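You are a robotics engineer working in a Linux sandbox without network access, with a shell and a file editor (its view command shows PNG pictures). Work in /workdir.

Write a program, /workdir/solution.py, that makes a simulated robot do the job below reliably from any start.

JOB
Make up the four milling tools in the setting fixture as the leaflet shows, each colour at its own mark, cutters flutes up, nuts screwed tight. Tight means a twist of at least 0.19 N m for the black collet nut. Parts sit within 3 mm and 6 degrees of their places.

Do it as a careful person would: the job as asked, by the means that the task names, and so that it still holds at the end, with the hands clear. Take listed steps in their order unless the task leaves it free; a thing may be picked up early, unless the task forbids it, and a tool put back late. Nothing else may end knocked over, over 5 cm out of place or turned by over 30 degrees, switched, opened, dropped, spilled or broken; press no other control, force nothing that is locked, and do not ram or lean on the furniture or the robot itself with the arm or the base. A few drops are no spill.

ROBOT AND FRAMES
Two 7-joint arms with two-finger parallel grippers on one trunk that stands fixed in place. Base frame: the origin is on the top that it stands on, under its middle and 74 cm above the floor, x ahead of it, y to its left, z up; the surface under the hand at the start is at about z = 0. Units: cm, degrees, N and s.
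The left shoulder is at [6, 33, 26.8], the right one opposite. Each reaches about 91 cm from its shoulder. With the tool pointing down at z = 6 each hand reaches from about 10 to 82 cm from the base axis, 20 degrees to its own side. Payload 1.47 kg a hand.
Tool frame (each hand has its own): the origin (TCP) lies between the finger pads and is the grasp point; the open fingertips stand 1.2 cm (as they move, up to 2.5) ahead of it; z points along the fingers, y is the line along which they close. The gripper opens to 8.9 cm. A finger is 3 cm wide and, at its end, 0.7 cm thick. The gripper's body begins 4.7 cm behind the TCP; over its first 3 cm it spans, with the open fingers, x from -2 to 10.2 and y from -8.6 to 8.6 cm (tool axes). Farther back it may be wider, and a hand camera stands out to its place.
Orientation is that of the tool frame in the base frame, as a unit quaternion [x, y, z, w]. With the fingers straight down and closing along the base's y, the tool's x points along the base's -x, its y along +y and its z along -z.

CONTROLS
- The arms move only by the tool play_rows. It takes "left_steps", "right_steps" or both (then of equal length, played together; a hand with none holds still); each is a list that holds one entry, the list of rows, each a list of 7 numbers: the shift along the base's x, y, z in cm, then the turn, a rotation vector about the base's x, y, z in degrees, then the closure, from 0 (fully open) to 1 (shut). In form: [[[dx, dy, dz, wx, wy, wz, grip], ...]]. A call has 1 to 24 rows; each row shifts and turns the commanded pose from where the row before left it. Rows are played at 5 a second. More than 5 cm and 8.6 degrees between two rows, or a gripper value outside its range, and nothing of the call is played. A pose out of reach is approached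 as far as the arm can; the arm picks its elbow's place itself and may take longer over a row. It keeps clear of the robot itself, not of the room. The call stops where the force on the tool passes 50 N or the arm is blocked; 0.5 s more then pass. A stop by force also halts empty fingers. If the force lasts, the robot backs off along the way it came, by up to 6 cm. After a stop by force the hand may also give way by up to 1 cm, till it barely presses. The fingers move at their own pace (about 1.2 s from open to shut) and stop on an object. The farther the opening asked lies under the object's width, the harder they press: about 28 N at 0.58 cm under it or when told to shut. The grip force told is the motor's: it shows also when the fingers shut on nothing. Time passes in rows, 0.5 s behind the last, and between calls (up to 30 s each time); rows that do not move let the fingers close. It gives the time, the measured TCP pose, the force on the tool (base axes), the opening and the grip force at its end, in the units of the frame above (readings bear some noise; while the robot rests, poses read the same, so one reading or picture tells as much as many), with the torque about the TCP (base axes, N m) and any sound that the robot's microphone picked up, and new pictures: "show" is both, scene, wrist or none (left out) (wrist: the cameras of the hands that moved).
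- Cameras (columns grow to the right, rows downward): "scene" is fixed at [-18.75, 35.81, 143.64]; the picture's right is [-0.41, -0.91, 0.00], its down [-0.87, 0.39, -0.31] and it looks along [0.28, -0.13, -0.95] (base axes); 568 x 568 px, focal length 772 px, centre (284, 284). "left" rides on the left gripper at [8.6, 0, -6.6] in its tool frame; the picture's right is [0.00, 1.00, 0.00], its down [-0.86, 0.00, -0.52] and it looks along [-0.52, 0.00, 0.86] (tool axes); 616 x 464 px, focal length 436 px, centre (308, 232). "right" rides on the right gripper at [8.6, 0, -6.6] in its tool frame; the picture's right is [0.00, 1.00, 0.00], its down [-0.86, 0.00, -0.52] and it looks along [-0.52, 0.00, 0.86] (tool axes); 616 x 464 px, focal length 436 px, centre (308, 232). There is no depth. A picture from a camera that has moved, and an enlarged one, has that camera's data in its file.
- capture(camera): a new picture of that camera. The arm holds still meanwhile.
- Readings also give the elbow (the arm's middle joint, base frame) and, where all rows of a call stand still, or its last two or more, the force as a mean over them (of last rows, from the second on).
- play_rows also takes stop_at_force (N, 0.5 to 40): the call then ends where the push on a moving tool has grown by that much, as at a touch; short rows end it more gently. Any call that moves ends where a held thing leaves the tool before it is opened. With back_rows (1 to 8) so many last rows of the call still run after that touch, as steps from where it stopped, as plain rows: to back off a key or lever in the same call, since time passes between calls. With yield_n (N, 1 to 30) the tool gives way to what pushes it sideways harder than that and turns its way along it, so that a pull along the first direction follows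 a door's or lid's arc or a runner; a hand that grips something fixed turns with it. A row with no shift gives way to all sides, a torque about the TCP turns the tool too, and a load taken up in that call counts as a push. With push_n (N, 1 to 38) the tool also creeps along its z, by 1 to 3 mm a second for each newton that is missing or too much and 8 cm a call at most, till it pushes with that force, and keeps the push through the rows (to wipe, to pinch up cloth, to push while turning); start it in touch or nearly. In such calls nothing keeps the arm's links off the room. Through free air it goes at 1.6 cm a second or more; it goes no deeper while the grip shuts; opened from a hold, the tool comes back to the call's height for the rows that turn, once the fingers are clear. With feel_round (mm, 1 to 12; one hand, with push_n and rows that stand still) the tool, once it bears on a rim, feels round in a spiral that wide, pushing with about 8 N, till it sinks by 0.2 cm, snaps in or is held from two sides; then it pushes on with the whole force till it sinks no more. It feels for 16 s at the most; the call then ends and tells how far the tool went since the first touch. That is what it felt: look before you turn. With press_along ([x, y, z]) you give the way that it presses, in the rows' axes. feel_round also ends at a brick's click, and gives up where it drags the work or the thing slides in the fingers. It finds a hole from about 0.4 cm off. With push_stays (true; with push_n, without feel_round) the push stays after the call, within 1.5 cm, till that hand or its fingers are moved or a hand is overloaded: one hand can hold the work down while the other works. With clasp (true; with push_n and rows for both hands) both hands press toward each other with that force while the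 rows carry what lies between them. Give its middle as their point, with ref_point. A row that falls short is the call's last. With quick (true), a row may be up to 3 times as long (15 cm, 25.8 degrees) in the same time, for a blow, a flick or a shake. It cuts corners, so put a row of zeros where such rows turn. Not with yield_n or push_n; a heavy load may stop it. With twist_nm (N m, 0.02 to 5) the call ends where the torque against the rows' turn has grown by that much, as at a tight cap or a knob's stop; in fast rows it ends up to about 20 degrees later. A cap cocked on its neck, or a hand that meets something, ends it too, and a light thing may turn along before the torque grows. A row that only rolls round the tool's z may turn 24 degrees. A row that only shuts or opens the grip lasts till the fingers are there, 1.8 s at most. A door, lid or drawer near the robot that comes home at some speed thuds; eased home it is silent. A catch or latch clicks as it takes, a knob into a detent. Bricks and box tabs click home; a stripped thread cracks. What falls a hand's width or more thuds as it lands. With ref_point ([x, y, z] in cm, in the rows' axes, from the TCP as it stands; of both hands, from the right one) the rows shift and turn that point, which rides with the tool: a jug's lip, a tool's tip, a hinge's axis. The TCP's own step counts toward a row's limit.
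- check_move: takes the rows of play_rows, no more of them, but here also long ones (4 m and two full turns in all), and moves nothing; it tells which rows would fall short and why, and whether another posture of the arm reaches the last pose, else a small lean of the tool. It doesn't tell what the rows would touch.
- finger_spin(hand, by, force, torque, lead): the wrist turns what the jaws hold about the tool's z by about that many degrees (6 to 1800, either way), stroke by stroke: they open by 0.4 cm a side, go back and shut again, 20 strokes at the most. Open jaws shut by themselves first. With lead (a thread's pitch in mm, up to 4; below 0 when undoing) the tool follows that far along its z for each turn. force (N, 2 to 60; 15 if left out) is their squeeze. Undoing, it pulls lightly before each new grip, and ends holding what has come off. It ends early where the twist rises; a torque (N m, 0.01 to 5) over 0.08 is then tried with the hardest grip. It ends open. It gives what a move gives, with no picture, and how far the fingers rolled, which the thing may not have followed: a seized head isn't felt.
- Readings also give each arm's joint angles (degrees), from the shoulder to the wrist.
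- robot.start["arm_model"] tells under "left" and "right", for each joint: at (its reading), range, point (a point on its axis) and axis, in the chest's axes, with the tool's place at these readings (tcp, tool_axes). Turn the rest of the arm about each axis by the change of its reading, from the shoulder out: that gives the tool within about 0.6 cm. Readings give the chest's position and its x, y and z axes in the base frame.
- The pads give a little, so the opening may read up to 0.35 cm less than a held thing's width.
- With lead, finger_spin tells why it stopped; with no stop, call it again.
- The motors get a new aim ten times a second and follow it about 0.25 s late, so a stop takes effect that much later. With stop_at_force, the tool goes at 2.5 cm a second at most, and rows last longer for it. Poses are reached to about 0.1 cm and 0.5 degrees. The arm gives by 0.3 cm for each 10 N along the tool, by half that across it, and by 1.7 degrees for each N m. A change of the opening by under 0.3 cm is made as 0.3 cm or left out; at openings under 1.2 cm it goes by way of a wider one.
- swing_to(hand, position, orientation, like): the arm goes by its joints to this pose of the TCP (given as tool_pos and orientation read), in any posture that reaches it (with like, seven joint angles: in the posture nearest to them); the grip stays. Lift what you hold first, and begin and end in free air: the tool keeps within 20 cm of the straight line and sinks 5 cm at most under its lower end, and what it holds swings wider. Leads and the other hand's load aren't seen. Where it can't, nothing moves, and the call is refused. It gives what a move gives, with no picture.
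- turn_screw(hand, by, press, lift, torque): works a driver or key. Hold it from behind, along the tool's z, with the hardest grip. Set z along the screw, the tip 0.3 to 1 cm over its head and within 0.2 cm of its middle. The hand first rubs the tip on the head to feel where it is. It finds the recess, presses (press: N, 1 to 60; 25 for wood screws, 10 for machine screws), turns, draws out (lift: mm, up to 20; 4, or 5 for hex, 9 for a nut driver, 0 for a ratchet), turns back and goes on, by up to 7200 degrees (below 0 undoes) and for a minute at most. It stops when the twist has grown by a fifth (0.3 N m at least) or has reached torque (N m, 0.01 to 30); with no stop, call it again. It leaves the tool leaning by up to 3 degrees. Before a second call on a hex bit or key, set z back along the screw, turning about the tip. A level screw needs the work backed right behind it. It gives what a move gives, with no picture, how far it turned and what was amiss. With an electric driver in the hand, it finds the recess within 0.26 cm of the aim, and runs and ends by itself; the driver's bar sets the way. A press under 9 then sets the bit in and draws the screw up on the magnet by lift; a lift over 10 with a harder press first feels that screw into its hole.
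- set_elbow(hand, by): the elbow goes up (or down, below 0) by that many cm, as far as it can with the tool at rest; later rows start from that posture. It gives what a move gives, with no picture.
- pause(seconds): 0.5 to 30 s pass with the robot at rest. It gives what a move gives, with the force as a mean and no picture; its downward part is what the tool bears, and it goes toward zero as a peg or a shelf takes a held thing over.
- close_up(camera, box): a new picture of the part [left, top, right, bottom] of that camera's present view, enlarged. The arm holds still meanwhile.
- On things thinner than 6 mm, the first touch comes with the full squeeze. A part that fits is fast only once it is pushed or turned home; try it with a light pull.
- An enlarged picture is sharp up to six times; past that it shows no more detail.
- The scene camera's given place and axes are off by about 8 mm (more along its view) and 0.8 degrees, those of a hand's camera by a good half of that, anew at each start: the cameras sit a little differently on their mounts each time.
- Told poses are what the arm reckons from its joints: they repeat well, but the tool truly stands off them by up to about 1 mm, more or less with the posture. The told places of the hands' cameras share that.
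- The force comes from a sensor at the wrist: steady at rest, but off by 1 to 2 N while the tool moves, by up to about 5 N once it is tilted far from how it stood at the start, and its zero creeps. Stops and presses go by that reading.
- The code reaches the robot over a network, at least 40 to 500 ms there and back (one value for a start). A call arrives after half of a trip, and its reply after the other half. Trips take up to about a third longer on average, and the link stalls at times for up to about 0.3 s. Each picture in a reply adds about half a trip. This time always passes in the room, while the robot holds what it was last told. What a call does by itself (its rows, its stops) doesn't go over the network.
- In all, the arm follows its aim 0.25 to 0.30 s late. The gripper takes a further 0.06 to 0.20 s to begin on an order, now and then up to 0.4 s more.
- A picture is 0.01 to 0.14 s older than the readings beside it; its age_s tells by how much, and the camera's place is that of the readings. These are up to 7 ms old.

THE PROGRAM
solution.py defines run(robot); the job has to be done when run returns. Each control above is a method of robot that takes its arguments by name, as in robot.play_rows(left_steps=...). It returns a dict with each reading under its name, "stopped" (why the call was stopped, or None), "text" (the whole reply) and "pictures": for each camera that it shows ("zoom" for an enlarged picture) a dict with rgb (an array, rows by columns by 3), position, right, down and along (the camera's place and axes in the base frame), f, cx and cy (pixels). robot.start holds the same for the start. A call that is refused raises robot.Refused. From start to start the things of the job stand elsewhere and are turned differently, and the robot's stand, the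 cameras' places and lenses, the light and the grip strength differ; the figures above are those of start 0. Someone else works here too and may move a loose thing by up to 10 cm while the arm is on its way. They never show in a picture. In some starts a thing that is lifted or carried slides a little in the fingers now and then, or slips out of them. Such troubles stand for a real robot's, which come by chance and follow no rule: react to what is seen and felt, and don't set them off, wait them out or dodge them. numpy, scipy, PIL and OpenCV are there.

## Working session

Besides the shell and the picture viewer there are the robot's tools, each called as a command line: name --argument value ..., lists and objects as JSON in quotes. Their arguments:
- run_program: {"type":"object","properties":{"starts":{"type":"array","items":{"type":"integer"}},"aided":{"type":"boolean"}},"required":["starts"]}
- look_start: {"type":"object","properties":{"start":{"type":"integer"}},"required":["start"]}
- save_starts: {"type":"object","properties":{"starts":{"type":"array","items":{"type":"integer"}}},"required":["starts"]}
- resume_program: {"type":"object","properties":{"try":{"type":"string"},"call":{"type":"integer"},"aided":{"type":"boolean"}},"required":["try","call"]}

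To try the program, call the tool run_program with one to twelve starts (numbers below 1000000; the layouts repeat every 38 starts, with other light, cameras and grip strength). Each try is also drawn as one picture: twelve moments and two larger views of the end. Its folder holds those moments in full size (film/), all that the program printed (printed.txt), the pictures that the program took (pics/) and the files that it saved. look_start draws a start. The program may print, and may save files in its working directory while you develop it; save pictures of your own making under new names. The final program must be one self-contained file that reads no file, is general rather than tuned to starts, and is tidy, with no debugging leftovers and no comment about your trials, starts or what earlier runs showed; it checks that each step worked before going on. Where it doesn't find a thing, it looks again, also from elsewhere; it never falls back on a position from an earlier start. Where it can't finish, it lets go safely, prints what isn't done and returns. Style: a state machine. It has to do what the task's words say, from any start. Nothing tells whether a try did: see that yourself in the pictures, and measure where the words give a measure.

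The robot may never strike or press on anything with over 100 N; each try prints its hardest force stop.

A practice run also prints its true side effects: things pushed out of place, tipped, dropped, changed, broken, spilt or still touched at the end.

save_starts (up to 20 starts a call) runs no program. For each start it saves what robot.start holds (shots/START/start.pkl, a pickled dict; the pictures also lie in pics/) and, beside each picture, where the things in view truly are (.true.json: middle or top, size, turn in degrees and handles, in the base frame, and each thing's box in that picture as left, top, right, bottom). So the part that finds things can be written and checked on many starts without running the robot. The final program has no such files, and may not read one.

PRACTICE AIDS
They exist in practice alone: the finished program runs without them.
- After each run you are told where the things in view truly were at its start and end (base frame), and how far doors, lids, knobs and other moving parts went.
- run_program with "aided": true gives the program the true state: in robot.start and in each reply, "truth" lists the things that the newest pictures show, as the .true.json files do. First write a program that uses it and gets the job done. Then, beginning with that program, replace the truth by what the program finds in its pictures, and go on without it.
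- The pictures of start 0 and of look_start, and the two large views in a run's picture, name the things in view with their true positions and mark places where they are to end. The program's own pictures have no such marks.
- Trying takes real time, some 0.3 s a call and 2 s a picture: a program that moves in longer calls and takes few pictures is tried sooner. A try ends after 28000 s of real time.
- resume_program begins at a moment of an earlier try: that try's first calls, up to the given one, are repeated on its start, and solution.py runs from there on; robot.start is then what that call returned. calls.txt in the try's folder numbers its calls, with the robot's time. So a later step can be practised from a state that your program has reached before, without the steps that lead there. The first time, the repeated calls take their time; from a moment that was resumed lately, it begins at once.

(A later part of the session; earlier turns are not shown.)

run_program --starts '[267,270,275,276,280,285,289,295]' --aided true

```text
start 267: the program ran to its end; ended at 2255 s after 1018 calls; force stops 0; side effects: tool nut0 on the floor; picture: runs/040_start267/film.png
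truly, at the start (base frame, cm): red tool holder middle [40.1, 56.4, 6.8], turned -33.0 degrees; red collet middle [33.3, -21.9, 2.3], turned -101.0 degrees; red milling cutter middle [44.8, -26.5, 4.8], turned -99.0 degrees; yellow tool holder middle [32.5, 51.7, 6.8], turned -98.0 degrees; yellow collet middle [31.3, -32.5, 2.3], turned -101.0 degrees; yellow milling cutter middle [46.6, -15.8, 4.8], turned -99.0 degrees; green tool holder middle [44.9, 48.8, 6.8], turned 12.0 degrees; green collet middle [34.3, -16.5, 2.3], turned -101.0 degrees; green milling cutter middle [45.7, -21.1, 4.8], turned -99.0 degrees; blue tool holder middle [37.2, 44.0, 6.8], turned -48.0 degrees; blue collet middle [32.3, -27.2, 2.3], turned -101.0 degrees; blue milling cutter middle [47.5, -10.5, 4.8], turned -99.0 degrees; black collet nut middle [13.5, 2.8, 1.3], turned 59.0 degrees; black collet nut middle [12.3, -11.0, 1.3], turned 83.0 degrees; black collet nut middle [14.1, -17.7, 1.3], turned 77.0 degrees; black collet nut middle [20.4, -33.1, 1.3], turned 55.0 degrees
truly, at the end (base frame, cm): red tool holder middle [29.0, 28.5, 6.8], turned -90.0 degrees; red collet middle [29.0, 28.6, 12.3], turned -174.0 degrees; red milling cutter middle [29.0, 28.5, 14.6], turned 82.0 degrees; yellow tool holder middle [29.0, 19.5, 6.8], turned 89.0 degrees; yellow collet middle [29.0, 19.5, 12.3], turned -12.0 degrees; yellow milling cutter middle [29.0, 19.4, 14.6], turned 173.0 degrees; green tool holder middle [29.0, 10.5, 6.8], turned -89.0 degrees; green milling cutter middle [29.0, 10.4, 14.6], turned 104.0 degrees; blue tool holder middle [29.0, 1.5, 6.8], turned -90.0 degrees; blue collet middle [29.0, 1.5, 12.3], turned -89.0 degrees; blue milling cutter middle [29.0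, 1.5, 14.6], turned -129.0 degrees; black collet nut middle [29.0, 28.5, 13.5], turned 154.0 degrees; black collet nut middle [29.0, 19.5, 13.5], turned 81.0 degrees; black collet nut middle [29.0, 10.5, 13.5], turned 165.0 degrees; holder stand middle [38.6, 50.2, 3.9], turned -58.0 degrees
carry: CHAOS blue cutter
carry: CHAOS black nut
search: the black nut is nowhere to be seen
approach: no hand can take the black nut to its place
Not done: blue nut not fitted, blue nut not tight
REAL 2231 CPU 278

start 270: the program ran to its end; ended at 2724 s after 1186 calls; force stops 0; side effects: none; picture: runs/040_start270/film.png
truly, at the start (base frame, cm): red tool holder middle [32.2, 55.5, 6.8], turned -73.0 degrees; red collet middle [32.9, -16.5, 2.3], turned -82.0 degrees; red milling cutter middle [43.9, -27.8, 4.8], turned -91.0 degrees; yellow tool holder middle [23.3, 56.7, 6.8], turned -138.0 degrees; yellow collet middle [34.4, -27.2, 2.3], turned -82.0 degrees; yellow milling cutter middle [44.1, -17.0, 4.8], turned -91.0 degrees; green tool holder middle [31.0, 46.6, 6.8], turned -28.0 degrees; green collet middle [32.1, -11.2, 2.3], turned -82.0 degrees; green milling cutter middle [44.0, -22.4, 4.8], turned -91.0 degrees; blue tool holder middle [22.1, 47.8, 6.8], turned -88.0 degrees; blue collet middle [33.7, -21.9, 2.3], turned -82.0 degrees; blue milling cutter middle [44.2, -11.6, 4.8], turned -91.0 degrees; black collet nut middle [12.4, -4.0, 1.3], turned 79.0 degrees; black collet nut middle [18.4, -13.1, 1.3], turned 116.0 degrees; black collet nut middle [12.8, -20.7, 1.3], turned 79.0 degrees; black collet nut middle [22.5, -32.2, 1.3], turned 93.0 degrees
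truly, at the end (base frame, cm): red tool holder middle [29.0, 28.5, 6.8], turned -90.0 degrees; red collet middle [29.0, 28.5, 12.3], turned 28.0 degrees; red milling cutter middle [29.0, 28.5, 14.6], turned -117.0 degrees; yellow tool holder middle [29.0, 19.6, 6.8], turned -89.0 degrees; yellow collet middle [29.0, 19.6, 12.3], turned -48.0 degrees; yellow milling cutter middle [29.0, 19.6, 14.6], turned 2.0 degrees; green tool holder middle [29.0, 10.5, 6.8], turned -90.0 degrees; green collet middle [29.0, 10.6, 12.3], turned -59.0 degrees; green milling cutter middle [29.0, 10.6, 14.6], turned -107.0 degrees; blue tool holder middle [29.0, 1.5, 6.8], turned 90.0 degrees; blue collet middle [29.0, 1.6, 12.3], turned -59.0 degrees; blue milling cutter middle [29.0, 1.6, 14.6], turned -113.0 degrees; black collet nut middle [29.0, 28.5, 13.5], turned 163.0 degrees; black collet nut middle [29.0, 19.6, 13.5], turned 179.0 degrees; black collet nut middle [29.0, 10.5, 13.5], turned 93.0 degrees; black collet nut middle [29.0, 1.5, 13.5], turned 147.0 degrees
carry: CHAOS blue cutter
carry: CHAOS black nut
carry: CHAOS black nut
carry: the black nut has left the fingers
All four tools are made up.
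REAL 2711 CPU 308

start 275: the program ran to its end; ended at 2078 s after 764 calls; force stops 0; side effects: none; picture: runs/040_start275/film.png
truly, at the start (base frame, cm): red tool holder middle [41.3, 56.3, 6.8], turned -53.0 degrees; red collet middle [32.1, -22.2, 2.3], turned -86.0 degrees; yellow tool holder middle [32.5, 54.5, 6.8], turned -118.0 degrees; yellow collet middle [32.8, -33.0, 2.3], turned -86.0 degrees; yellow milling cutter middle [42.4, -20.1, 4.8], turned -87.0 degrees; green tool holder middle [43.1, 47.5, 6.8], turned -8.0 degrees; green collet middle [31.7, -16.8, 2.3], turned -86.0 degrees; green milling cutter middle [42.6, -25.5, 4.8], turned -87.0 degrees; blue tool holder middle [34.3, 45.7, 6.8], turned -68.0 degrees; blue collet middle [32.4, -27.6, 2.3], turned -86.0 degrees; blue milling cutter middle [42.1, -14.7, 4.8], turned -87.0 degrees; black collet nut middle [16.5, -11.4, 1.3], turned 111.0 degrees; black collet nut middle [23.9, -11.6, 1.3], turned 109.0 degrees; black collet nut middle [14.7, -23.0, 1.3], turned 82.0 degrees; black collet nut middle [21.3, -28.7, 1.3], turned 94.0 degrees; holder stand middle [37.8, 51.0, 3.9], turned -78.0 degrees
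truly, at the end (base frame, cm): red tool holder middle [29.0, 28.5, 6.8], turned -91.0 degrees; red collet middle [29.1, 28.5, 12.3], turned -28.0 degrees; red milling cutter middle [32.7, 23.6, 0.3], turned 12.0 degrees; yellow tool holder middle [29.0, 19.5, 6.8], turned -90.0 degrees; yellow collet middle [29.0, 19.5, 12.3], turned -29.0 degrees; yellow milling cutter middle [29.0, 19.5, 14.6], turned -140.0 degrees; green tool holder middle [29.0, 10.5, 6.8], turned 91.0 degrees; green collet middle [29.0, 10.6, 12.3], turned -59.0 degrees; green milling cutter middle [29.0, 10.6, 14.6], turned -43.0 degrees; blue tool holder middle [29.0, 1.5, 6.8], turned -90.0 degrees; blue collet middle [29.0, 1.5, 12.3], turned -74.0 degrees; blue milling cutter middle [29.0, 1.5, 14.6], turned 37.0 degrees; black collet nut middle [7.9, 8.0, 2.1], turned 112.0 degrees; black collet nut middle [29.0, 19.5, 13.5], turned 150.0 degrees; black collet nut middle [29.0, 10.5, 13.5], turned 96.0 degrees; black collet nut middle [29.0, 1.5, 13.5], turned -172.0 degrees
carry: CHAOS green cutter
carry: CHAOS blue cutter
carry: CHAOS black nut
approach: the black nut is no longer where it was
Not done: red cutter not fitted, red nut not fitted, red nut not tight
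REAL 2164 CPU 319

start 276: the program ran to its end; ended at 2364 s after 977 calls; force stops 0; side effects: tool holder yellow on the floor; picture: runs/040_start276/film.png
truly, at the start (base frame, cm): red tool holder middle [37.2, -41.8, 6.8], turned 130.0 degrees; red collet middle [33.4, 37.7, 2.3], turned 95.0 degrees; red milling cutter middle [22.7, 45.7, 4.8], turned 74.0 degrees; yellow tool holder middle [45.9, -39.5, 6.8], turned 65.0 degrees; yellow collet middle [32.6, 48.4, 2.3], turned 95.0 degrees; yellow milling cutter middle [19.7, 35.3, 4.8], turned 74.0 degrees; green tool holder middle [34.9, -33.1, 6.8], turned 175.0 degrees; green collet middle [33.8, 32.3, 2.3], turned 95.0 degrees; green milling cutter middle [21.2, 40.5, 4.8], turned 74.0 degrees; blue tool holder middle [43.6, -30.8, 6.8], turned 115.0 degrees; blue collet middle [33.0, 43.1, 2.3], turned 95.0 degrees; blue milling cutter middle [18.2, 30.1, 4.8], turned 74.0 degrees; black collet nut middle [50.1, 12.4, 1.3], turned -115.0 degrees; black collet nut middle [48.1, 21.6, 1.3], turned -72.0 degrees; black collet nut middle [43.3, 28.0, 1.3], turned -89.0 degrees; black collet nut middle [49.9, 43.6, 1.3], turned -91.0 degrees
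truly, at the end (base frame, cm): red tool holder middle [36.0, -13.5, 6.8], turned -90.0 degrees; red milling cutter middle [36.0, -13.5, 14.6], turned -174.0 degrees; yellow tool holder middle [68.4, -20.9, -71.9], turned 56.0 degrees; yellow collet middle [32.6, 48.4, 2.3], turned 95.0 degrees; yellow milling cutter middle [19.7, 35.4, 4.8], turned 74.0 degrees; green tool holder middle [36.0, 4.5, 6.8], turned -90.0 degrees; green milling cutter middle [35.9, 4.5, 14.6], turned -163.0 degrees; blue tool holder middle [36.0, 13.5, 6.8], turned -90.0 degrees; blue collet middle [36.0, 13.5, 12.3], turned 50.0 degrees; blue milling cutter middle [36.0, 13.5, 14.6], turned -87.0 degrees; black collet nut middle [36.0, -13.5, 13.5], turned -147.0 degrees; black collet nut middle [36.0, 4.5, 13.5], turned -103.0 degrees; black collet nut middle [36.0, 13.5, 13.5], turned -120.0 degrees; black collet nut middle [49.9, 43.6, 1.3], turned -91.0 degrees
carry: CHAOS blue cutter
grasp: stopped in row 11 (left hand): the force on the tool changed by as much as was asked; the commanded pose now lies on the row's line, as far along as the carry: CHAOS black nut
carry: CHAOS black nut
Not done: yellow holder not fitted, yellow collet not fitted, yellow cutter not fitted, yellow nut not fitted, yellow nut not tight
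REAL 2349 CPU 424

start 280: the program ran to its end; ended at 1884 s after 797 calls; force stops 0; side effects: none; picture: runs/040_start280/film.png
truly, at the start (base frame, cm): red tool holder middle [25.5, 52.9, 6.8], turned -49.0 degrees; red collet middle [32.4, -15.3, 2.3], turned -91.0 degrees; red milling cutter middle [45.0, -31.2, 4.8], turned -78.0 degrees; yellow collet middle [32.2, -26.1, 2.3], turned -91.0 degrees; yellow milling cutter middle [42.8, -20.6, 4.8], turned -78.0 degrees; green collet middle [32.5, -9.9, 2.3], turned -91.0 degrees; green milling cutter middle [43.9, -25.9, 4.8], turned -78.0 degrees; blue collet middle [32.3, -20.7, 2.3], turned -91.0 degrees; blue milling cutter middle [41.8, -15.3, 4.8], turned -78.0 degrees; black collet nut middle [13.0, 3.2, 1.3], turned 118.0 degrees; black collet nut middle [12.7, -17.3, 1.3], turned 57.0 degrees; black collet nut middle [22.5, -17.6, 1.3], turned 94.0 degrees; black collet nut middle [32.1, -36.2, 1.3], turned 82.0 degrees; leaflet middle [49.9, 12.4, 13.3], turned -88.0 degrees; collet block middle [32.4, -18.0, 0.9], turned -91.0 degrees; cutter block middle [43.4, -23.2, 1.4], turned -78.0 degrees
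truly, at the end (base frame, cm): red tool holder middle [29.0, 28.5, 6.8], turned -89.0 degrees; yellow tool holder middle [29.0, 19.5, 6.8], turned -90.0 degrees; yellow milling cutter middle [29.0, 19.5, 14.6], turned -50.0 degrees; green tool holder middle [29.0, 10.5, 6.8], turned -89.0 degrees; green milling cutter middle [29.0, 10.6, 14.6], turned 55.0 degrees; blue tool holder middle [29.0, 1.6, 6.8], turned 90.0 degrees; blue milling cutter middle [29.0, 1.6, 14.6], turned -81.0 degrees; black collet nut middle [29.0, 28.5, 13.5], turned -177.0 degrees; black collet nut middle [29.0, 10.5, 13.5], turned 54.0 degrees; black collet nut middle [29.0, 19.5, 13.5], turned 117.0 degrees; black collet nut middle [29.0, 1.6, 13.5], turned 147.0 degrees; holder stand middle [22.2, 47.9, 3.9], turned -73.0 degrees
carry: CHAOS green cutter
carry: CHAOS blue cutter
carry: CHAOS black nut
carry: CHAOS black nut
All four tools are made up.
REAL 1883 CPU 197

start 285: the program ran to its end; ended at 1843 s after 769 calls; force stops 0; side effects: none; picture: runs/040_start285/film.png
truly, at the start (base frame, cm): red tool holder middle [26.3, 57.7, 6.8], turned -54.0 degrees; red collet middle [34.0, -15.4, 2.3], turned -93.0 degrees; red milling cutter middle [50.3, -28.4, 4.8], turned -76.0 degrees; yellow tool holder middle [17.4, 55.9, 6.8], turned -119.0 degrees; yellow collet middle [33.5, -26.1, 2.3], turned -93.0 degrees; yellow milling cutter middle [47.6, -17.9, 4.8], turned -76.0 degrees; green tool holder middle [28.0, 48.9, 6.8], turned -9.0 degrees; green collet middle [34.2, -10.0, 2.3], turned -93.0 degrees; green milling cutter middle [49.0, -23.2, 4.8], turned -76.0 degrees; blue tool holder middle [19.2, 47.1, 6.8], turned -69.0 degrees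; blue collet middle [33.7, -20.8, 2.3], turned -93.0 degrees; blue milling cutter middle [46.3, -12.7, 4.8], turned -76.0 degrees; black collet nut middle [11.9, -1.9, 1.3], turned 111.0 degrees; black collet nut middle [11.4, -15.1, 1.3], turned 78.0 degrees; black collet nut middle [25.5, -25.2, 1.3], turned 88.0 degrees; black collet nut middle [22.3, -19.2, 1.3], turned 91.0 degrees
truly, at the end (base frame, cm): red tool holder middle [29.0, 28.5, 6.8], turned 91.0 degrees; red collet middle [28.9, 28.6, 12.3], turned -45.0 degrees; red milling cutter middle [44.1, 59.1, 0.3], turned -180.0 degrees; yellow tool holder middle [29.0, 19.5, 6.8], turned 90.0 degrees; yellow collet middle [29.1, 19.6, 12.3], turned -59.0 degrees; yellow milling cutter middle [29.1, 19.6, 14.6], turned -101.0 degrees; green tool holder middle [29.0, 10.5, 6.8], turned -89.0 degrees; green collet middle [29.0, 10.5, 12.3], turned -80.0 degrees; green milling cutter middle [29.0, 10.5, 14.6], turned -1.0 degrees; blue tool holder middle [15.6, 46.0, 2.1], turned -95.0 degrees; blue collet middle [33.7, -20.8, 2.3], turned -93.0 degrees; blue milling cutter middle [46.3, -12.7, 4.8], turned -76.0 degrees; black collet nut middle [29.0, 19.5, 13.5], turned 98.0 degrees; black collet nut middle [11.4, -15.1, 1.3], turned 78.0 degrees; black collet nut middle [25.5, -25.2, 1.3], turned 88.0 degrees; black collet nut middle [28.4, 3.7, 9.1], turned 111.0 degrees
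approach: the left hand did not get there
finish: the left hand did not get there
finish: the left hand did not get there
finish: the left hand did not get there
Not done: blue holder not fitted, blue collet not fitted, red cutter not fitted, blue cutter not fitted, red nut not fitted, green nut not fitted, blue nut not REAL 2028 CPU 433

start 289: the program ran to its end; ended at 2322 s after 893 calls; force stops 0; side effects: tool cutter blue was dropped, not set down; tool nut0 was dropped, not set down; tool nut3 was dropped, not set down; picture: runs/040_start289/film.png
truly, at the start (base frame, cm): red tool holder middle [36.3, 56.4, 6.8], turned -41.0 degrees; red collet middle [32.6, -18.3, 2.3], turned -98.0 degrees; red milling cutter middle [50.7, -30.0, 4.8], turned -82.0 degrees; yellow tool holder middle [28.1, 52.8, 6.8], turned -106.0 degrees; yellow collet middle [31.2, -29.0, 2.3], turned -98.0 degrees; yellow milling cutter middle [49.2, -19.3, 4.8], turned -82.0 degrees; green tool holder middle [40.0, 48.1, 6.8], turned 4.0 degrees; green collet middle [33.3, -13.0, 2.3], turned -98.0 degrees; green milling cutter middle [50.0, -24.7, 4.8], turned -82.0 degrees; blue tool holder middle [31.7, 44.5, 6.8], turned -56.0 degrees; blue collet middle [31.9, -23.7, 2.3], turned -98.0 degrees; blue milling cutter middle [48.5, -14.0, 4.8], turned -82.0 degrees; black collet nut middle [19.5, -9.2, 1.3], turned 78.0 degrees; black collet nut middle [24.3, -15.8, 1.3], turned 74.0 degrees; black collet nut middle [13.1, -20.9, 1.3], turned 93.0 degrees; black collet nut middle [21.8, -23.8, 1.3], turned 64.0 degrees
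truly, at the end (base frame, cm): red tool holder middle [29.0, 28.5, 6.8], turned 90.0 degrees; red collet middle [29.0, 28.4, 12.3], turned -48.0 degrees; red milling cutter middle [29.0, 28.4, 14.6], turned 109.0 degrees; yellow tool holder middle [29.0, 19.5, 6.8], turned 89.0 degrees; yellow collet middle [29.0, 19.5, 12.3], turned 106.0 degrees; yellow milling cutter middle [29.0, 19.5, 14.6], turned 107.0 degrees; green tool holder middle [29.0, 10.5, 6.8], turned -89.0 degrees; green collet middle [29.0, 10.5, 12.5], turned -90.0 degrees; green milling cutter middle [28.6, 10.8, 14.6], turned 133.0 degrees; blue tool holder middle [29.0, 1.5, 6.8], turned -90.0 degrees; blue collet middle [29.0, 1.5, 12.3], turned -90.0 degrees; blue milling cutter middle [28.9, 1.5, 14.6], turned -52.0 degrees; black collet nut middle [29.0, 1.5, 13.5], turned 34.0 degrees; black collet nut middle [29.0, 28.5, 13.5], turned 132.0 degrees; black collet nut middle [29.0, 19.5, 13.5], turned 24.0 degrees; black collet nut middle [29.0, 10.5, 13.5], turned 91.0 degrees
release: the blue cutter is not seen in its place
carry: CHAOS black nut
carry: CHAOS black nut
grasp: the black nut has left the fingers
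All four tools are made up.
REAL 2299 CPU 363

start 295: the program ran to its end; ended at 2916 s after 1193 calls; force stops 1, the hardest at 50 N; side effects: tool nut1 was dropped, not set down; tool collet yellow was dropped, not set down; tool collet red was dropped, not set down; tool collet blue was dropped, not set down; tool holder green was dropped, not set down; tool nut3 was dropped, not set down; picture: runs/040_start295/film.png
truly, at the start (base frame, cm): red tool holder middle [38.3, 48.9, 6.8], turned -36.0 degrees; red collet middle [32.0, -29.8, 2.3], turned -78.0 degrees; yellow tool holder middle [30.4, 44.6, 6.8], turned -101.0 degrees; yellow collet middle [34.3, -40.3, 2.3], turned -78.0 degrees; green tool holder middle [42.7, 41.0, 6.8], turned 9.0 degrees; green collet middle [30.8, -24.5, 2.3], turned -78.0 degrees; green milling cutter middle [51.6, -31.6, 4.8], turned -107.0 degrees; blue tool holder middle [34.8, 36.7, 6.8], turned -51.0 degrees; blue collet middle [33.1, -35.0, 2.3], turned -78.0 degrees; blue milling cutter middle [54.9, -21.2, 4.8], turned -107.0 degrees; black collet nut middle [16.4, -19.7, 1.3], turned 92.0 degrees; black collet nut middle [18.2, -26.1, 1.3], turned 105.0 degrees; black collet nut middle [22.8, -35.8, 1.3], turned 74.0 degrees; black collet nut middle [29.0, -47.2, 1.3], turned 100.0 degrees; holder stand middle [36.6, 42.8, 3.9], turned -61.0 degrees; leaflet middle [50.0, 7.3, 13.3], turned -94.0 degrees
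truly, at the end (base frame, cm): red tool holder middle [29.0, 18.5, 6.8], turned -89.0 degrees; yellow tool holder middle [29.0, 9.5, 6.8], turned 91.0 degrees; green tool holder middle [29.0, 0.6, 6.8], turned 91.0 degrees; green milling cutter middle [29.0, 0.6, 14.6], turned -58.0 degrees; blue tool holder middle [29.0, -8.5, 6.8], turned -90.0 degrees; blue collet middle [29.1, -8.5, 12.3], turned -40.0 degrees; blue milling cutter middle [29.1, -8.6, 14.6], turned -92.0 degrees; black collet nut middle [29.0, 18.5, 13.5], turned 110.0 degrees; black collet nut middle [29.0, 0.6, 13.5], turned 37.0 degrees; black collet nut middle [29.0, 9.5, 13.5], turned 146.0 degrees; black collet nut middle [13.3, 2.4, 2.1], turned 30.0 degrees; holder stand middle [36.5, 42.8, 3.9], turned -61.0 degrees
search: the left hand did not get there
finish: the left hand did not get there
finish: the left hand did not get there
finish: the left hand did not get there
Not done: blue nut not fitted, blue nut not tight
REAL 2816 CPU 434
```

```bash
cd /workdir/tmp && python3 sm.py '040*' 300
```

```text
== 040_start267
#43 rhol X (29,28,7 t0)
#77 ghol X (29,10,7 t0)
#112 rcol X (40,-3,1 t82) R9 h3.3 w2.5 p13>-70 i pr0.9
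#169 ycol X (29,20,14 t52) L3 h3.3 w2.5 p14>-40 i pr0.8
#225 bcol X (29,2,12 t0)
#248 rcut X (44,-22,3 t90) L15 h4.0 w8.0 p-20>lay L8 h6.0 w0.6 p0>-90 i pr-0.0
#331 ycut X (43,8,1 t87) L8 h6.0 w0.8 p10>-80 i pr0.1
#384 gcut X (28,11,18 t4) L11 h6.0 w1.0 p-0>-90 i pr0.0
#447 bcut X (29,2,15 t0)
#474 rnut X L1 h1.3 w4.2 p0>-0 pr0.0
#740 bnut #968 !search: is nowhere to be seen #1011 !approach: no hand can take to its place
#1018; swings; 17; Not done: blue nut not fitted, blue nut not tight
== 040_start270
#57 yhol X (51,25,3 t102) L8 h7.9 w5.4 p5b-25>-70 i pr1.6 #112 !release: is not seen in its place (29,20,8 t0) L0 h9.5 w3.6 p0>-0 pr-0.0
#138 ghol X (51,29,2 t75) L6 h7.9 w5.0 p5>-70 i pr2.0 #193 !release: is not seen in its place (29,10,8 t0) R0 h9.5 w3.6 p0>0 pr-0.0
#221 bhol i pr0.7
#245 rcol X (48,20,1 t82) L7 h3.3 w2.5 p24>-60 i pr1.1
#307 gcol X (29,10,12 t0)
#326 bcol X (29,2,12 t0)
#347 rcut X (34,18,0 t90) L27 h4.0 w8.0 p-30>lay #390 !grasp: the fingers did not close on  (34,14,0 t90) L24 h4.0 w8.0 p-30>lay L7 h6.0 w0.6 p-0>-90 i pr-0.4 i pr-0.6 i pr3.1 i pr3.5 i pr-0.5 i pr-0.2 #494 !release: is not seen in its place (32,22,8 t90) L19 h0.4 w0.6 p-20>lay #526 !grasp: the force on the t
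#649 ycut X (52,-17,0 t90) R18 h4.0 w0.8 p40>lay L8 h6.0 w0.8 p10>-80 i pr3.4 i pr3.4 i pr3.4 i pr3.4 i pr3.5 i pr3.4 #802 !insert: does not go in (29,20,20 t3) L8 h6.0 w0.8 p-30>60 #822 !grasp: the fingers did not close on  (52,35,0 t90) L8 h6.0 w0.8 p10>-80 i pr3.4 i pr3.5 i pr3.4 i pr3.4 i pr3.4 i pr3.4 #8
#931 gcut X (34,6,0 t90) L22 h4.0 w8.0 p-30>lay L8 h6.0 w1.0 p0>-90 i pr0.0 #1020 !release: is not seen in its place (29,11,15 t0)
#1034 bcut X (29,2,15 t0)
#1056 rnut X
#1076 ynut X L0 h1.3 w4.2 p-0>0 pr0.0
#1119 gnut #1130 !carry: has left the fingers L0 h1.3 w4.2 p0>-0 pr-0.0
#1186; swings; 10
== 040_start275
#57 yhol X (18,30,2 t75) L29 h7.9 w5.4 p-25b-25>lay L4 h7.9 w5.0 p-34>40 i pr2.0 #137 !release: is not seen in its place (29,20,8 t0) R0 h9.5 w3.6 p-0>-0 pr0.0
#165 ghol X (41,24,2 t75) R10 h7.9 w5.2 p25b-14>-50 i pr2.0 #224 !release: is not seen in its place (29,10,8 t0) R0 h9.5 w3.6 p0>-0 pr0.0
#265 rcol X (32,-22,2 t0) L0 h2.7 w2.5 p0>-0 pr0.0
#312 ycol X (29,20,12 t0)
#334 gcol X (29,11,12 t0)
#371 rcut X (33,24,0 t90) #407 !approach: no hand can take to its place (33,24,0 t90) #422 !approach: no hand can take to its place (33,24,0 t90) #436 !approach: no hand can take to its place (33,24,0 t90)
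#439 ycut X (43,23,0 t90) L14 h6.0 w0.8 p-0>-90 #481 !grasp: the force on the tool changed by as (43,23,0 t90) R16 h4.0 w0.8 p0>lay R9 h6.0 w0.8 p20>-70 i pr0.0
#542 gcut X (29,11,15 t0)
#561 bcut X (39,-4,1 t90) R9 h6.0 w1.2 p10>-80 i pr0.0
#623 ynut i pr0.1
#647 gnut X R4 h1.3 w4.2 p-30>-30 pr0.1
#714 bnut #719 !approach: is no longer where it was R2 h1.3 w4.2 p-20>-20 pr0.0
#764; swings; 11; Not done: red cutter not fitted, red nut not fitted, red nut not tight
== 040_start276
#61 yhol X (66,-11,2 t80) #256 !search: is nowhere to be seen (68,-21,-72 t75) #458 !search: is nowhere to be seen (68,-21,-72 t75)
#461 ghol X (31,-24,2 t86) L15 h7.9 w5.0 p10b14>lay R5 h7.9 w5.0 p20>-70 i pr2.2
#555 rcol X (33,38,2 t0) L0 h2.7 w2.5 p0>-0 pr0.1
#598 gcol X (36,5,12 t0)
#621 bcol X (36,14,12 t0)
#640 rcut X (27,38,0 t90) R7 h6.0 w0.6 p30>-60 #680 !grasp: the fingers did not close on  (28,38,0 t90) L9 h6.0 w0.6 p-20>70 i pr0.0
#718 gcut X (29,5,3 t137) L8 h6.0 w1.0 p30>-60 i pr-0.1
#776 bcut X (32,24,1 t86) L8 h6.0 w1.2 p-4>-90 #820 !grasp: the force on the tool changed by as (32,24,1 t87) R13 h4.0 w1.2 p-0>lay L7 h6.0 w1.2 p10>-80 i pr-0.0
#892 gnut X L0 h1.3 w4.2 p-0>-0 pr0.0
#934 bnut X L0 h1.3 w4.2 p-0>-0 pr-0.0
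#977; swings; 10; #187 leant on something, up to 63 N; #189 leant on something, up to 19 N; #190 leant on something, up to 7 N; #256 leant on something, up to 30 N; #258 leant on something, up to 30 N; #259 leant on something, up to 29 N; #261 leant on something, up to 29 N; #383 leant on something, up to 113 N
== 040_start280
#57 yhol X (27,39,9 t85) L5 h7.9 w5.0 p25>-50 i pr2.2 #103 !release: is not seen in its place (29,20,8 t0) L0 h9.5 w3.6 p0>-0 pr-0.0
#129 ghol i pr0.8
#149 bhol X (33,38,2 t81) L10 h7.9 w5.4 p35b25>-40 i pr1.1 #200 !release: is not seen in its place (29,2,8 t0) L0 h9.5 w3.6 p-1>-0 pr-0.1
#229 rcol X (44,-10,1 t82) L21 h1.7 w4.2 p-10>lay #275 !grasp: the force on the tool changed by as (44,-10,1 t82) R23 h1.7 w4.2 p-10>lay #298 !grasp: the force on the tool changed by as (44,-10,1 t82) L22 h1.7 w4.2 p-10>lay L7 h3.3 w2.5 p13>-70 i pr0.9
#359 ycol X (29,19,12 t0)
#379 gcol X (32,-10,2 t0) L0 h2.7 w2.5 p0>0 pr0.0
#444 rcut X (39,35,1 t85) L10 h6.0 w0.6 p-1>-90 i pr0.1
#510 ycut X (29,14,8 t90) L14 h4.0 w8.0 p10>lay L8 h6.0 w0.8 p29>-60 i pr0.0
#593 gcut X (48,-25,3 t117) R8 h6.0 w1.0 p-20>70 i pr0.0
#650 bcut X (29,2,15 t0)
#675 rnut X L0 h1.3 w4.2 p-0>0 pr0.6
#724 gnut X R2 h1.3 w4.2 p-20>-20 pr-0.0
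#797; swings; 9; #590 leant on something, up to 23 N; #592 leant on something, up to 4 N
== 040_start285
#45 rhol X (24,57,10 t76) L5 h7.9 w5.0 p6>-70 i pr1.1 #94 !release: is not seen in its place (29,28,8 t0) R0 h9.5 w3.6 p2>-0 pr-0.1
#148 bhol X (21,40,2 t75) L26 h5.2 w6.2 p10b-7>lay #186 !grasp: the force on the tool changed by as (22,40,2 t75) L27 h5.2 w6.2 p5b-7>lay #216 !carry: has left the fingers (15,46,2 t75) #237 !approach: no hand can take to its place (15,46,2 t75) L29 h5.2 w7.0 p-5b7>lay #262 !carry: has left the fingers (16,46
#283 rcol X (29,28,12 t0)
#303 ycol X (29,20,12 t0)
#338 rcut X (27,40,0 t90) L20 h4.0 w0.6 p10>lay L12 h4.0 w8.0 p-0>lay #422 !approach: no hand can take to its place (44,59,0 t90) #433 !approach: no hand can take to its place (44,59,0 t90)
#436 ycut X (44,-13,3 t90) L6 h6.0 w0.8 p21>-70 i pr-0.6 i pr-0.1
#496 gcut X (39,7,0 t90) L9 h6.0 w1.0 p10>-80 i pr-0.0
#579 gnut X #728 !search: did not get there #732 !approach: did not get there #736 !approach: did not get there #740 !approach: did not get there #744 !approach: did not get there #748 !approach: did not get there #752 !approach: did not get there #756 !approach: did not get there #760 !approach: did not get 
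#763 bnut #764 !finish: did not get there #766 !finish: did not get there #768 !finish: did not get there
#769; swings; 12; Not done: blue holder not fitted, blue collet not fitted, red cutter not fitted, blue cutter not fitted, red n
== 040_start289
#43 rhol X (36,36,2 t75) L18 h7.9 w6.8 p10b-14>lay L4 h7.9 w5.0 p5>-70 i pr1.3 #123 !release: is not seen in its place (29,28,8 t0) R0 h9.5 w3.6 p-0>0 pr-0.0
#165 ghol i pr0.7
#185 bhol X (29,2,8 t0) L0 h9.5 w3.6 p1>-0 pr0.0
#235 ycol X (38,-28,2 t180) L16 h1.7 w2.5 p30>lay L7 h3.3 w2.5 p13>-70 i pr0.9
#387 gcol X (29,11,14 t57) L3 h3.3 w2.5 p18>-40 i pr0.6
#423 bcol X (29,2,12 t0)
#446 rcut X (50,-32,3 t90) R6 h6.0 w0.6 p-40>50 i pr0.0
#497 ycut X (46,-16,3 t90) R7 h6.0 w0.8 p-40>50 i pr0.1 #549 !release: is not seen in its place (29,19,15 t0)
#563 gcut X (33,6,0 t90) L41 h7.6 w2.9 p40>lay L8 h6.0 w1.0 p0>-90 i pr0.1 #649 !release: is not seen in its place (29,10,15 t0)
#660 bcut X (41,-6,1 t90) R7 h6.0 w1.2 p0>-90 i pr-0.0 #716 !release: is not seen in its place (29,2,15 t0)
#727 rnut X L0 h1.3 w4.2 p-0>-0 pr0.0
#803 gnut X
#827 bnut #844 !grasp: has left the fingers L11 h1.3 w4.2 p-30b25>60 i pr0.1
#893; swings; 14
== 040_start295
#43 rhol X (37,39,13 t31) L2 h7.9 w5.0 p1>-30 i pr1.9
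#102 ghol X (42,-13,2 t75) L4 h7.9 w5.0 p6>-70 #142 !carry: has left the fingers (40,-14,2 t76) L5 h7.9 w5.0 p6>-70 i pr1.4 #187 !release: is not seen in its place (29,0,8 t0) L0 h9.5 w3.6 p0>0 pr-0.0
#211 bhol i pr0.9
#230 rcol X (46,-4,2 t0) L1 h2.7 w2.5 p-1>-0 pr0.1
#280 ycol X (32,-28,4 t0) L0 h2.7 w2.5 p-0>0 i pr-0.0
#345 bcol X (33,-35,2 t0) R0 h2.7 w2.5 p-0>-0 pr-0.0
#386 rcut X (35,5,0 t90) L36 h4.0 w8.0 p35>lay #427 !grasp: the fingers did not close on  (35,1,0 t90) L23 h4.0 w8.0 p-20>lay #450 !grasp: the fingers did not close on  (46,-1,0 t90) L17 h4.0 w8.0 p0>lay #489 !grasp: the force on the tool changed by as (46,-1,0 t90) R18 h4.0 w8.0 p-0>lay #524 !grasp: the forc
#615 ycut X (44,-14,0 t90) L8 h6.0 w0.8 p10>-80 i pr2.8 i pr3.1 i pr3.4 i pr-0.0
#685 gcut X (52,-30,6 t16) R1 h6.0 w1.0 p-16>-0 i pr0.1
#733 bcut X (29,-8,15 t0)
#772 ynut X R2 h1.3 w4.2 p-20>-20 pr0.1
#986 gnut X R16 h1.3 w3.6 p-10>lay #1020 !grasp: the force on the tool changed by as L12 h1.3 w4.2 p31b25>-60 #1041 !grasp: did not get there R16 h1.3 w4.2 p-41b-25>50 i pr0.1
#1082 bnut #1082 !approach: no hand can take to its place R17 h1.3 w4.2 p-30>lay R6 h1.3 w4.2 p-21>70 #1139 !carry: has left the fingers L22 h1.3 w4.5 p-30b7>lay #1176 !search: did not get there #1180 !search: did not get there #1184 !search: did not get there #1188 !finish: did not get there #1190 !finish: di
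#1193; swings; 7; #449 passed its limit at 50; #1038 leant on something, up to 7 N; #1039 leant on something, up to 16 N; #1040 leant on something, up to 18 N; #1041 leant on something, up to 4 N; #1045 leant on something, up to 17 N; #1046 leant on something, up to 4 N; Not done: blue nut not fitted, blue nut not tight
```

```bash
cd /workdir/runs && grep -B1 "leant" 040_start276/log.txt | grep -v "^--\|check_move" | sed 's/ F [-0-9.,]* Tz.* j / j /' | cut -c1-210 | head -24; grep "leant" 040_start280/log.txt 040_start295/log.txt -h | sed 's/ F [-0-9.,]* Tz.* j / j /' | cut -c1-190 | head -5; sed -n '/#724 /,/#732 /p' 040_start285/log.txt | grep '^  #' | sed 's/ F [-0-9.,]* Tz.* j / j /'| cut -c1-250;  sed -n '/#1172 /,/#1177 /p' 040_start295/log.txt | grep '^  #' | sed 's/ F [-0-9.,]* Tz.* j / j /'| cut -c1-250
```

```text
  #187 22 l 463.9 20.55,41.47,20.8 yp -54.4,22.1 j -11,-81,-37,166,-16,86,-74 the left upper arm leant on something, up to 63 N stopped in row 1 (left hand): the arm was blocked (upper arm on something outside)
  #189 24 l 465.6 20.5,41.49,20.76 yp -53.2,22.1 j -7,-84,-40,166,-19,88,-69 the left upper arm leant on something, up to 19 N stopped in row 2 (left hand): the arm was blocked (upper arm on something outside);
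 examine yellow holder [18.14 42.36  3.25] 92 [ 0.17  0.15  0.09 -0.02]
  #190 11 l 480.8 24.99,65.97,38.03 yp 30.1,0.1 j -16,-23,-34,110,-12,89,-18 the left upper arm leant on something, up to 7 N
  #256 10 l 653.2 15.52,54.2,31.11 yp 146.5,9.8 j -102,-60,27,143,15,89,61 the left upper arm leant on something, up to 30 N
 STATE RECOVER holder yellow
  #258 1 l 654.8 15.52,54.21,31.11 yp 146.5,9.8 j -102,-60,27,143,15,89,60 the left upper arm leant on something, up to 30 N
  #259 3 l 656.1 15.52,54.21,31.11 yp 146.5,9.8 j -102,-60,27,143,15,89,60 the left upper arm leant on something, up to 29 N
  #261 24 l 662.8 37.52,5.32,26.13 yp 71.9,0.7 j -28,-24,61,122,22,72,95 the left upper arm leant on something, up to 29 N
  #383 24 l 964.0 20.17,41.57,20.2 yp -53.1,21.5 j -12,-81,-38,167,-16,86,-74 the left upper arm leant on something, up to 113 N stopped in row 2 (left hand): the arm was blocked (upper arm on something outside
  #590 8 l 1404.4 31.92,19.35,17.02 yp -0.6,-60.2 j 38,21,-25,112,18,109,5 the left wrist leant on something, up to 23 N stopped in row 8 (left hand): the force on the tool changed by as muc
  #592 1 l 1406.6 31.92,19.31,17.03 yp -0.7,-60.1 j 38,21,-25,112,18,109,5 the left wrist leant on something, up to 4 N
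  #1038 14 l 2545.3 27.83,-32.11,4.59 yp -158.2,30.5 j 47,48,23,91,38,29,-136 the left forearm leant on something, up to 7 N
  #1039 1 l 2546.5 27.82,-32.16,4.4 yp -158.6,30.5 j 47,48,23,91,37,29,-136 the left forearm leant on something, up to 16 N
  #1040 1 l 2548.0 27.78,-32.12,4.43 yp -158.7,30.0 j 48,48,23,92,37,28,-136 the left forearm leant on something, up to 18 N
  #724 13 l 1804.8 -6.91,11.27,18.56 yp 129.1,0.2 j 85,-51,32,159,26,70,-134
  #725 check_move  every row is in reach
  #726 9 l 1807.4 -14.29,7.66,28.03 yp 178.9,-0.2 j 68,-47,44,134,31,84,-83
  #727 check_move  left hand would fall short: row 3, 4, 5, 6 (row 3: the arm would meet the robot's body; short by 1.3 cm and 8.0 degrees; no clear posture reaches the last pose from here; it does with the tool turned 
  #728 24 l 1808.9 -9.68,9.54,28.36 yp -175.6,-0.2 j 70,-53,37,140,29,87,-83 left hand out of reach, approached as far as the arm can: row 2 (row 2: the arm would meet the robot's body; short by 1.2 cm and 1.0 degrees)
  #729 capture scene 
  #730 1 l 1809.9 -9.7,9.53,28.36 yp -175.6,-0.2 j 69,-53,37,140,29,87,-83
  #731 3 l 1811.1 -9.7,9.53,28.35 yp -175.6,-0.2 j 69,-53,37,140,29,87,-83
  #732 24 l 1812.7 -9.58,9.59,28.33 yp -175.1,-0.2 j 69,-54,37,140,29,88,-83 left hand out of reach, approached as far as the arm can: row 1 (row 1: the arm would meet the robot's body; short by 2.7 cm and 3.0 degrees)
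  #1172 12 l 2890.3 13.02,3.42,3.72 yp -59.8,40.4 j 140,-31,-75,174,-136,40,128 stopped in row 12 (left hand): the force on the tool changed by as much as was asked; the commanded pose now lies on the row's line, as far along as the tool go
  #1173 1 l 2891.7 13.01,3.43,3.72 yp -59.8,40.9 j 140,-31,-75,174,-137,41,129
  #1174 6 l 2893.6 12.99,3.49,10.19 yp -59.9,40.9 j 114,-48,-51,179,-111,37,100
  #1175 24 l 2900.3 26.02,55.4,35.59 yp 22.4,3.1 j -74,-8,21,103,-175,-81,149
  #1176 4 l 2902.4 25.45,63.04,37.36 yp 28.1,0.6 j -175,-30,84,87,-149,-95,119 left hand out of reach, approached as far as the arm can: row 4 (row 4: joint 1, 6 at its end (1 is at the shoulder); short by 3.0 cm and 2.0 degrees)
  #1177 capture scene 
```

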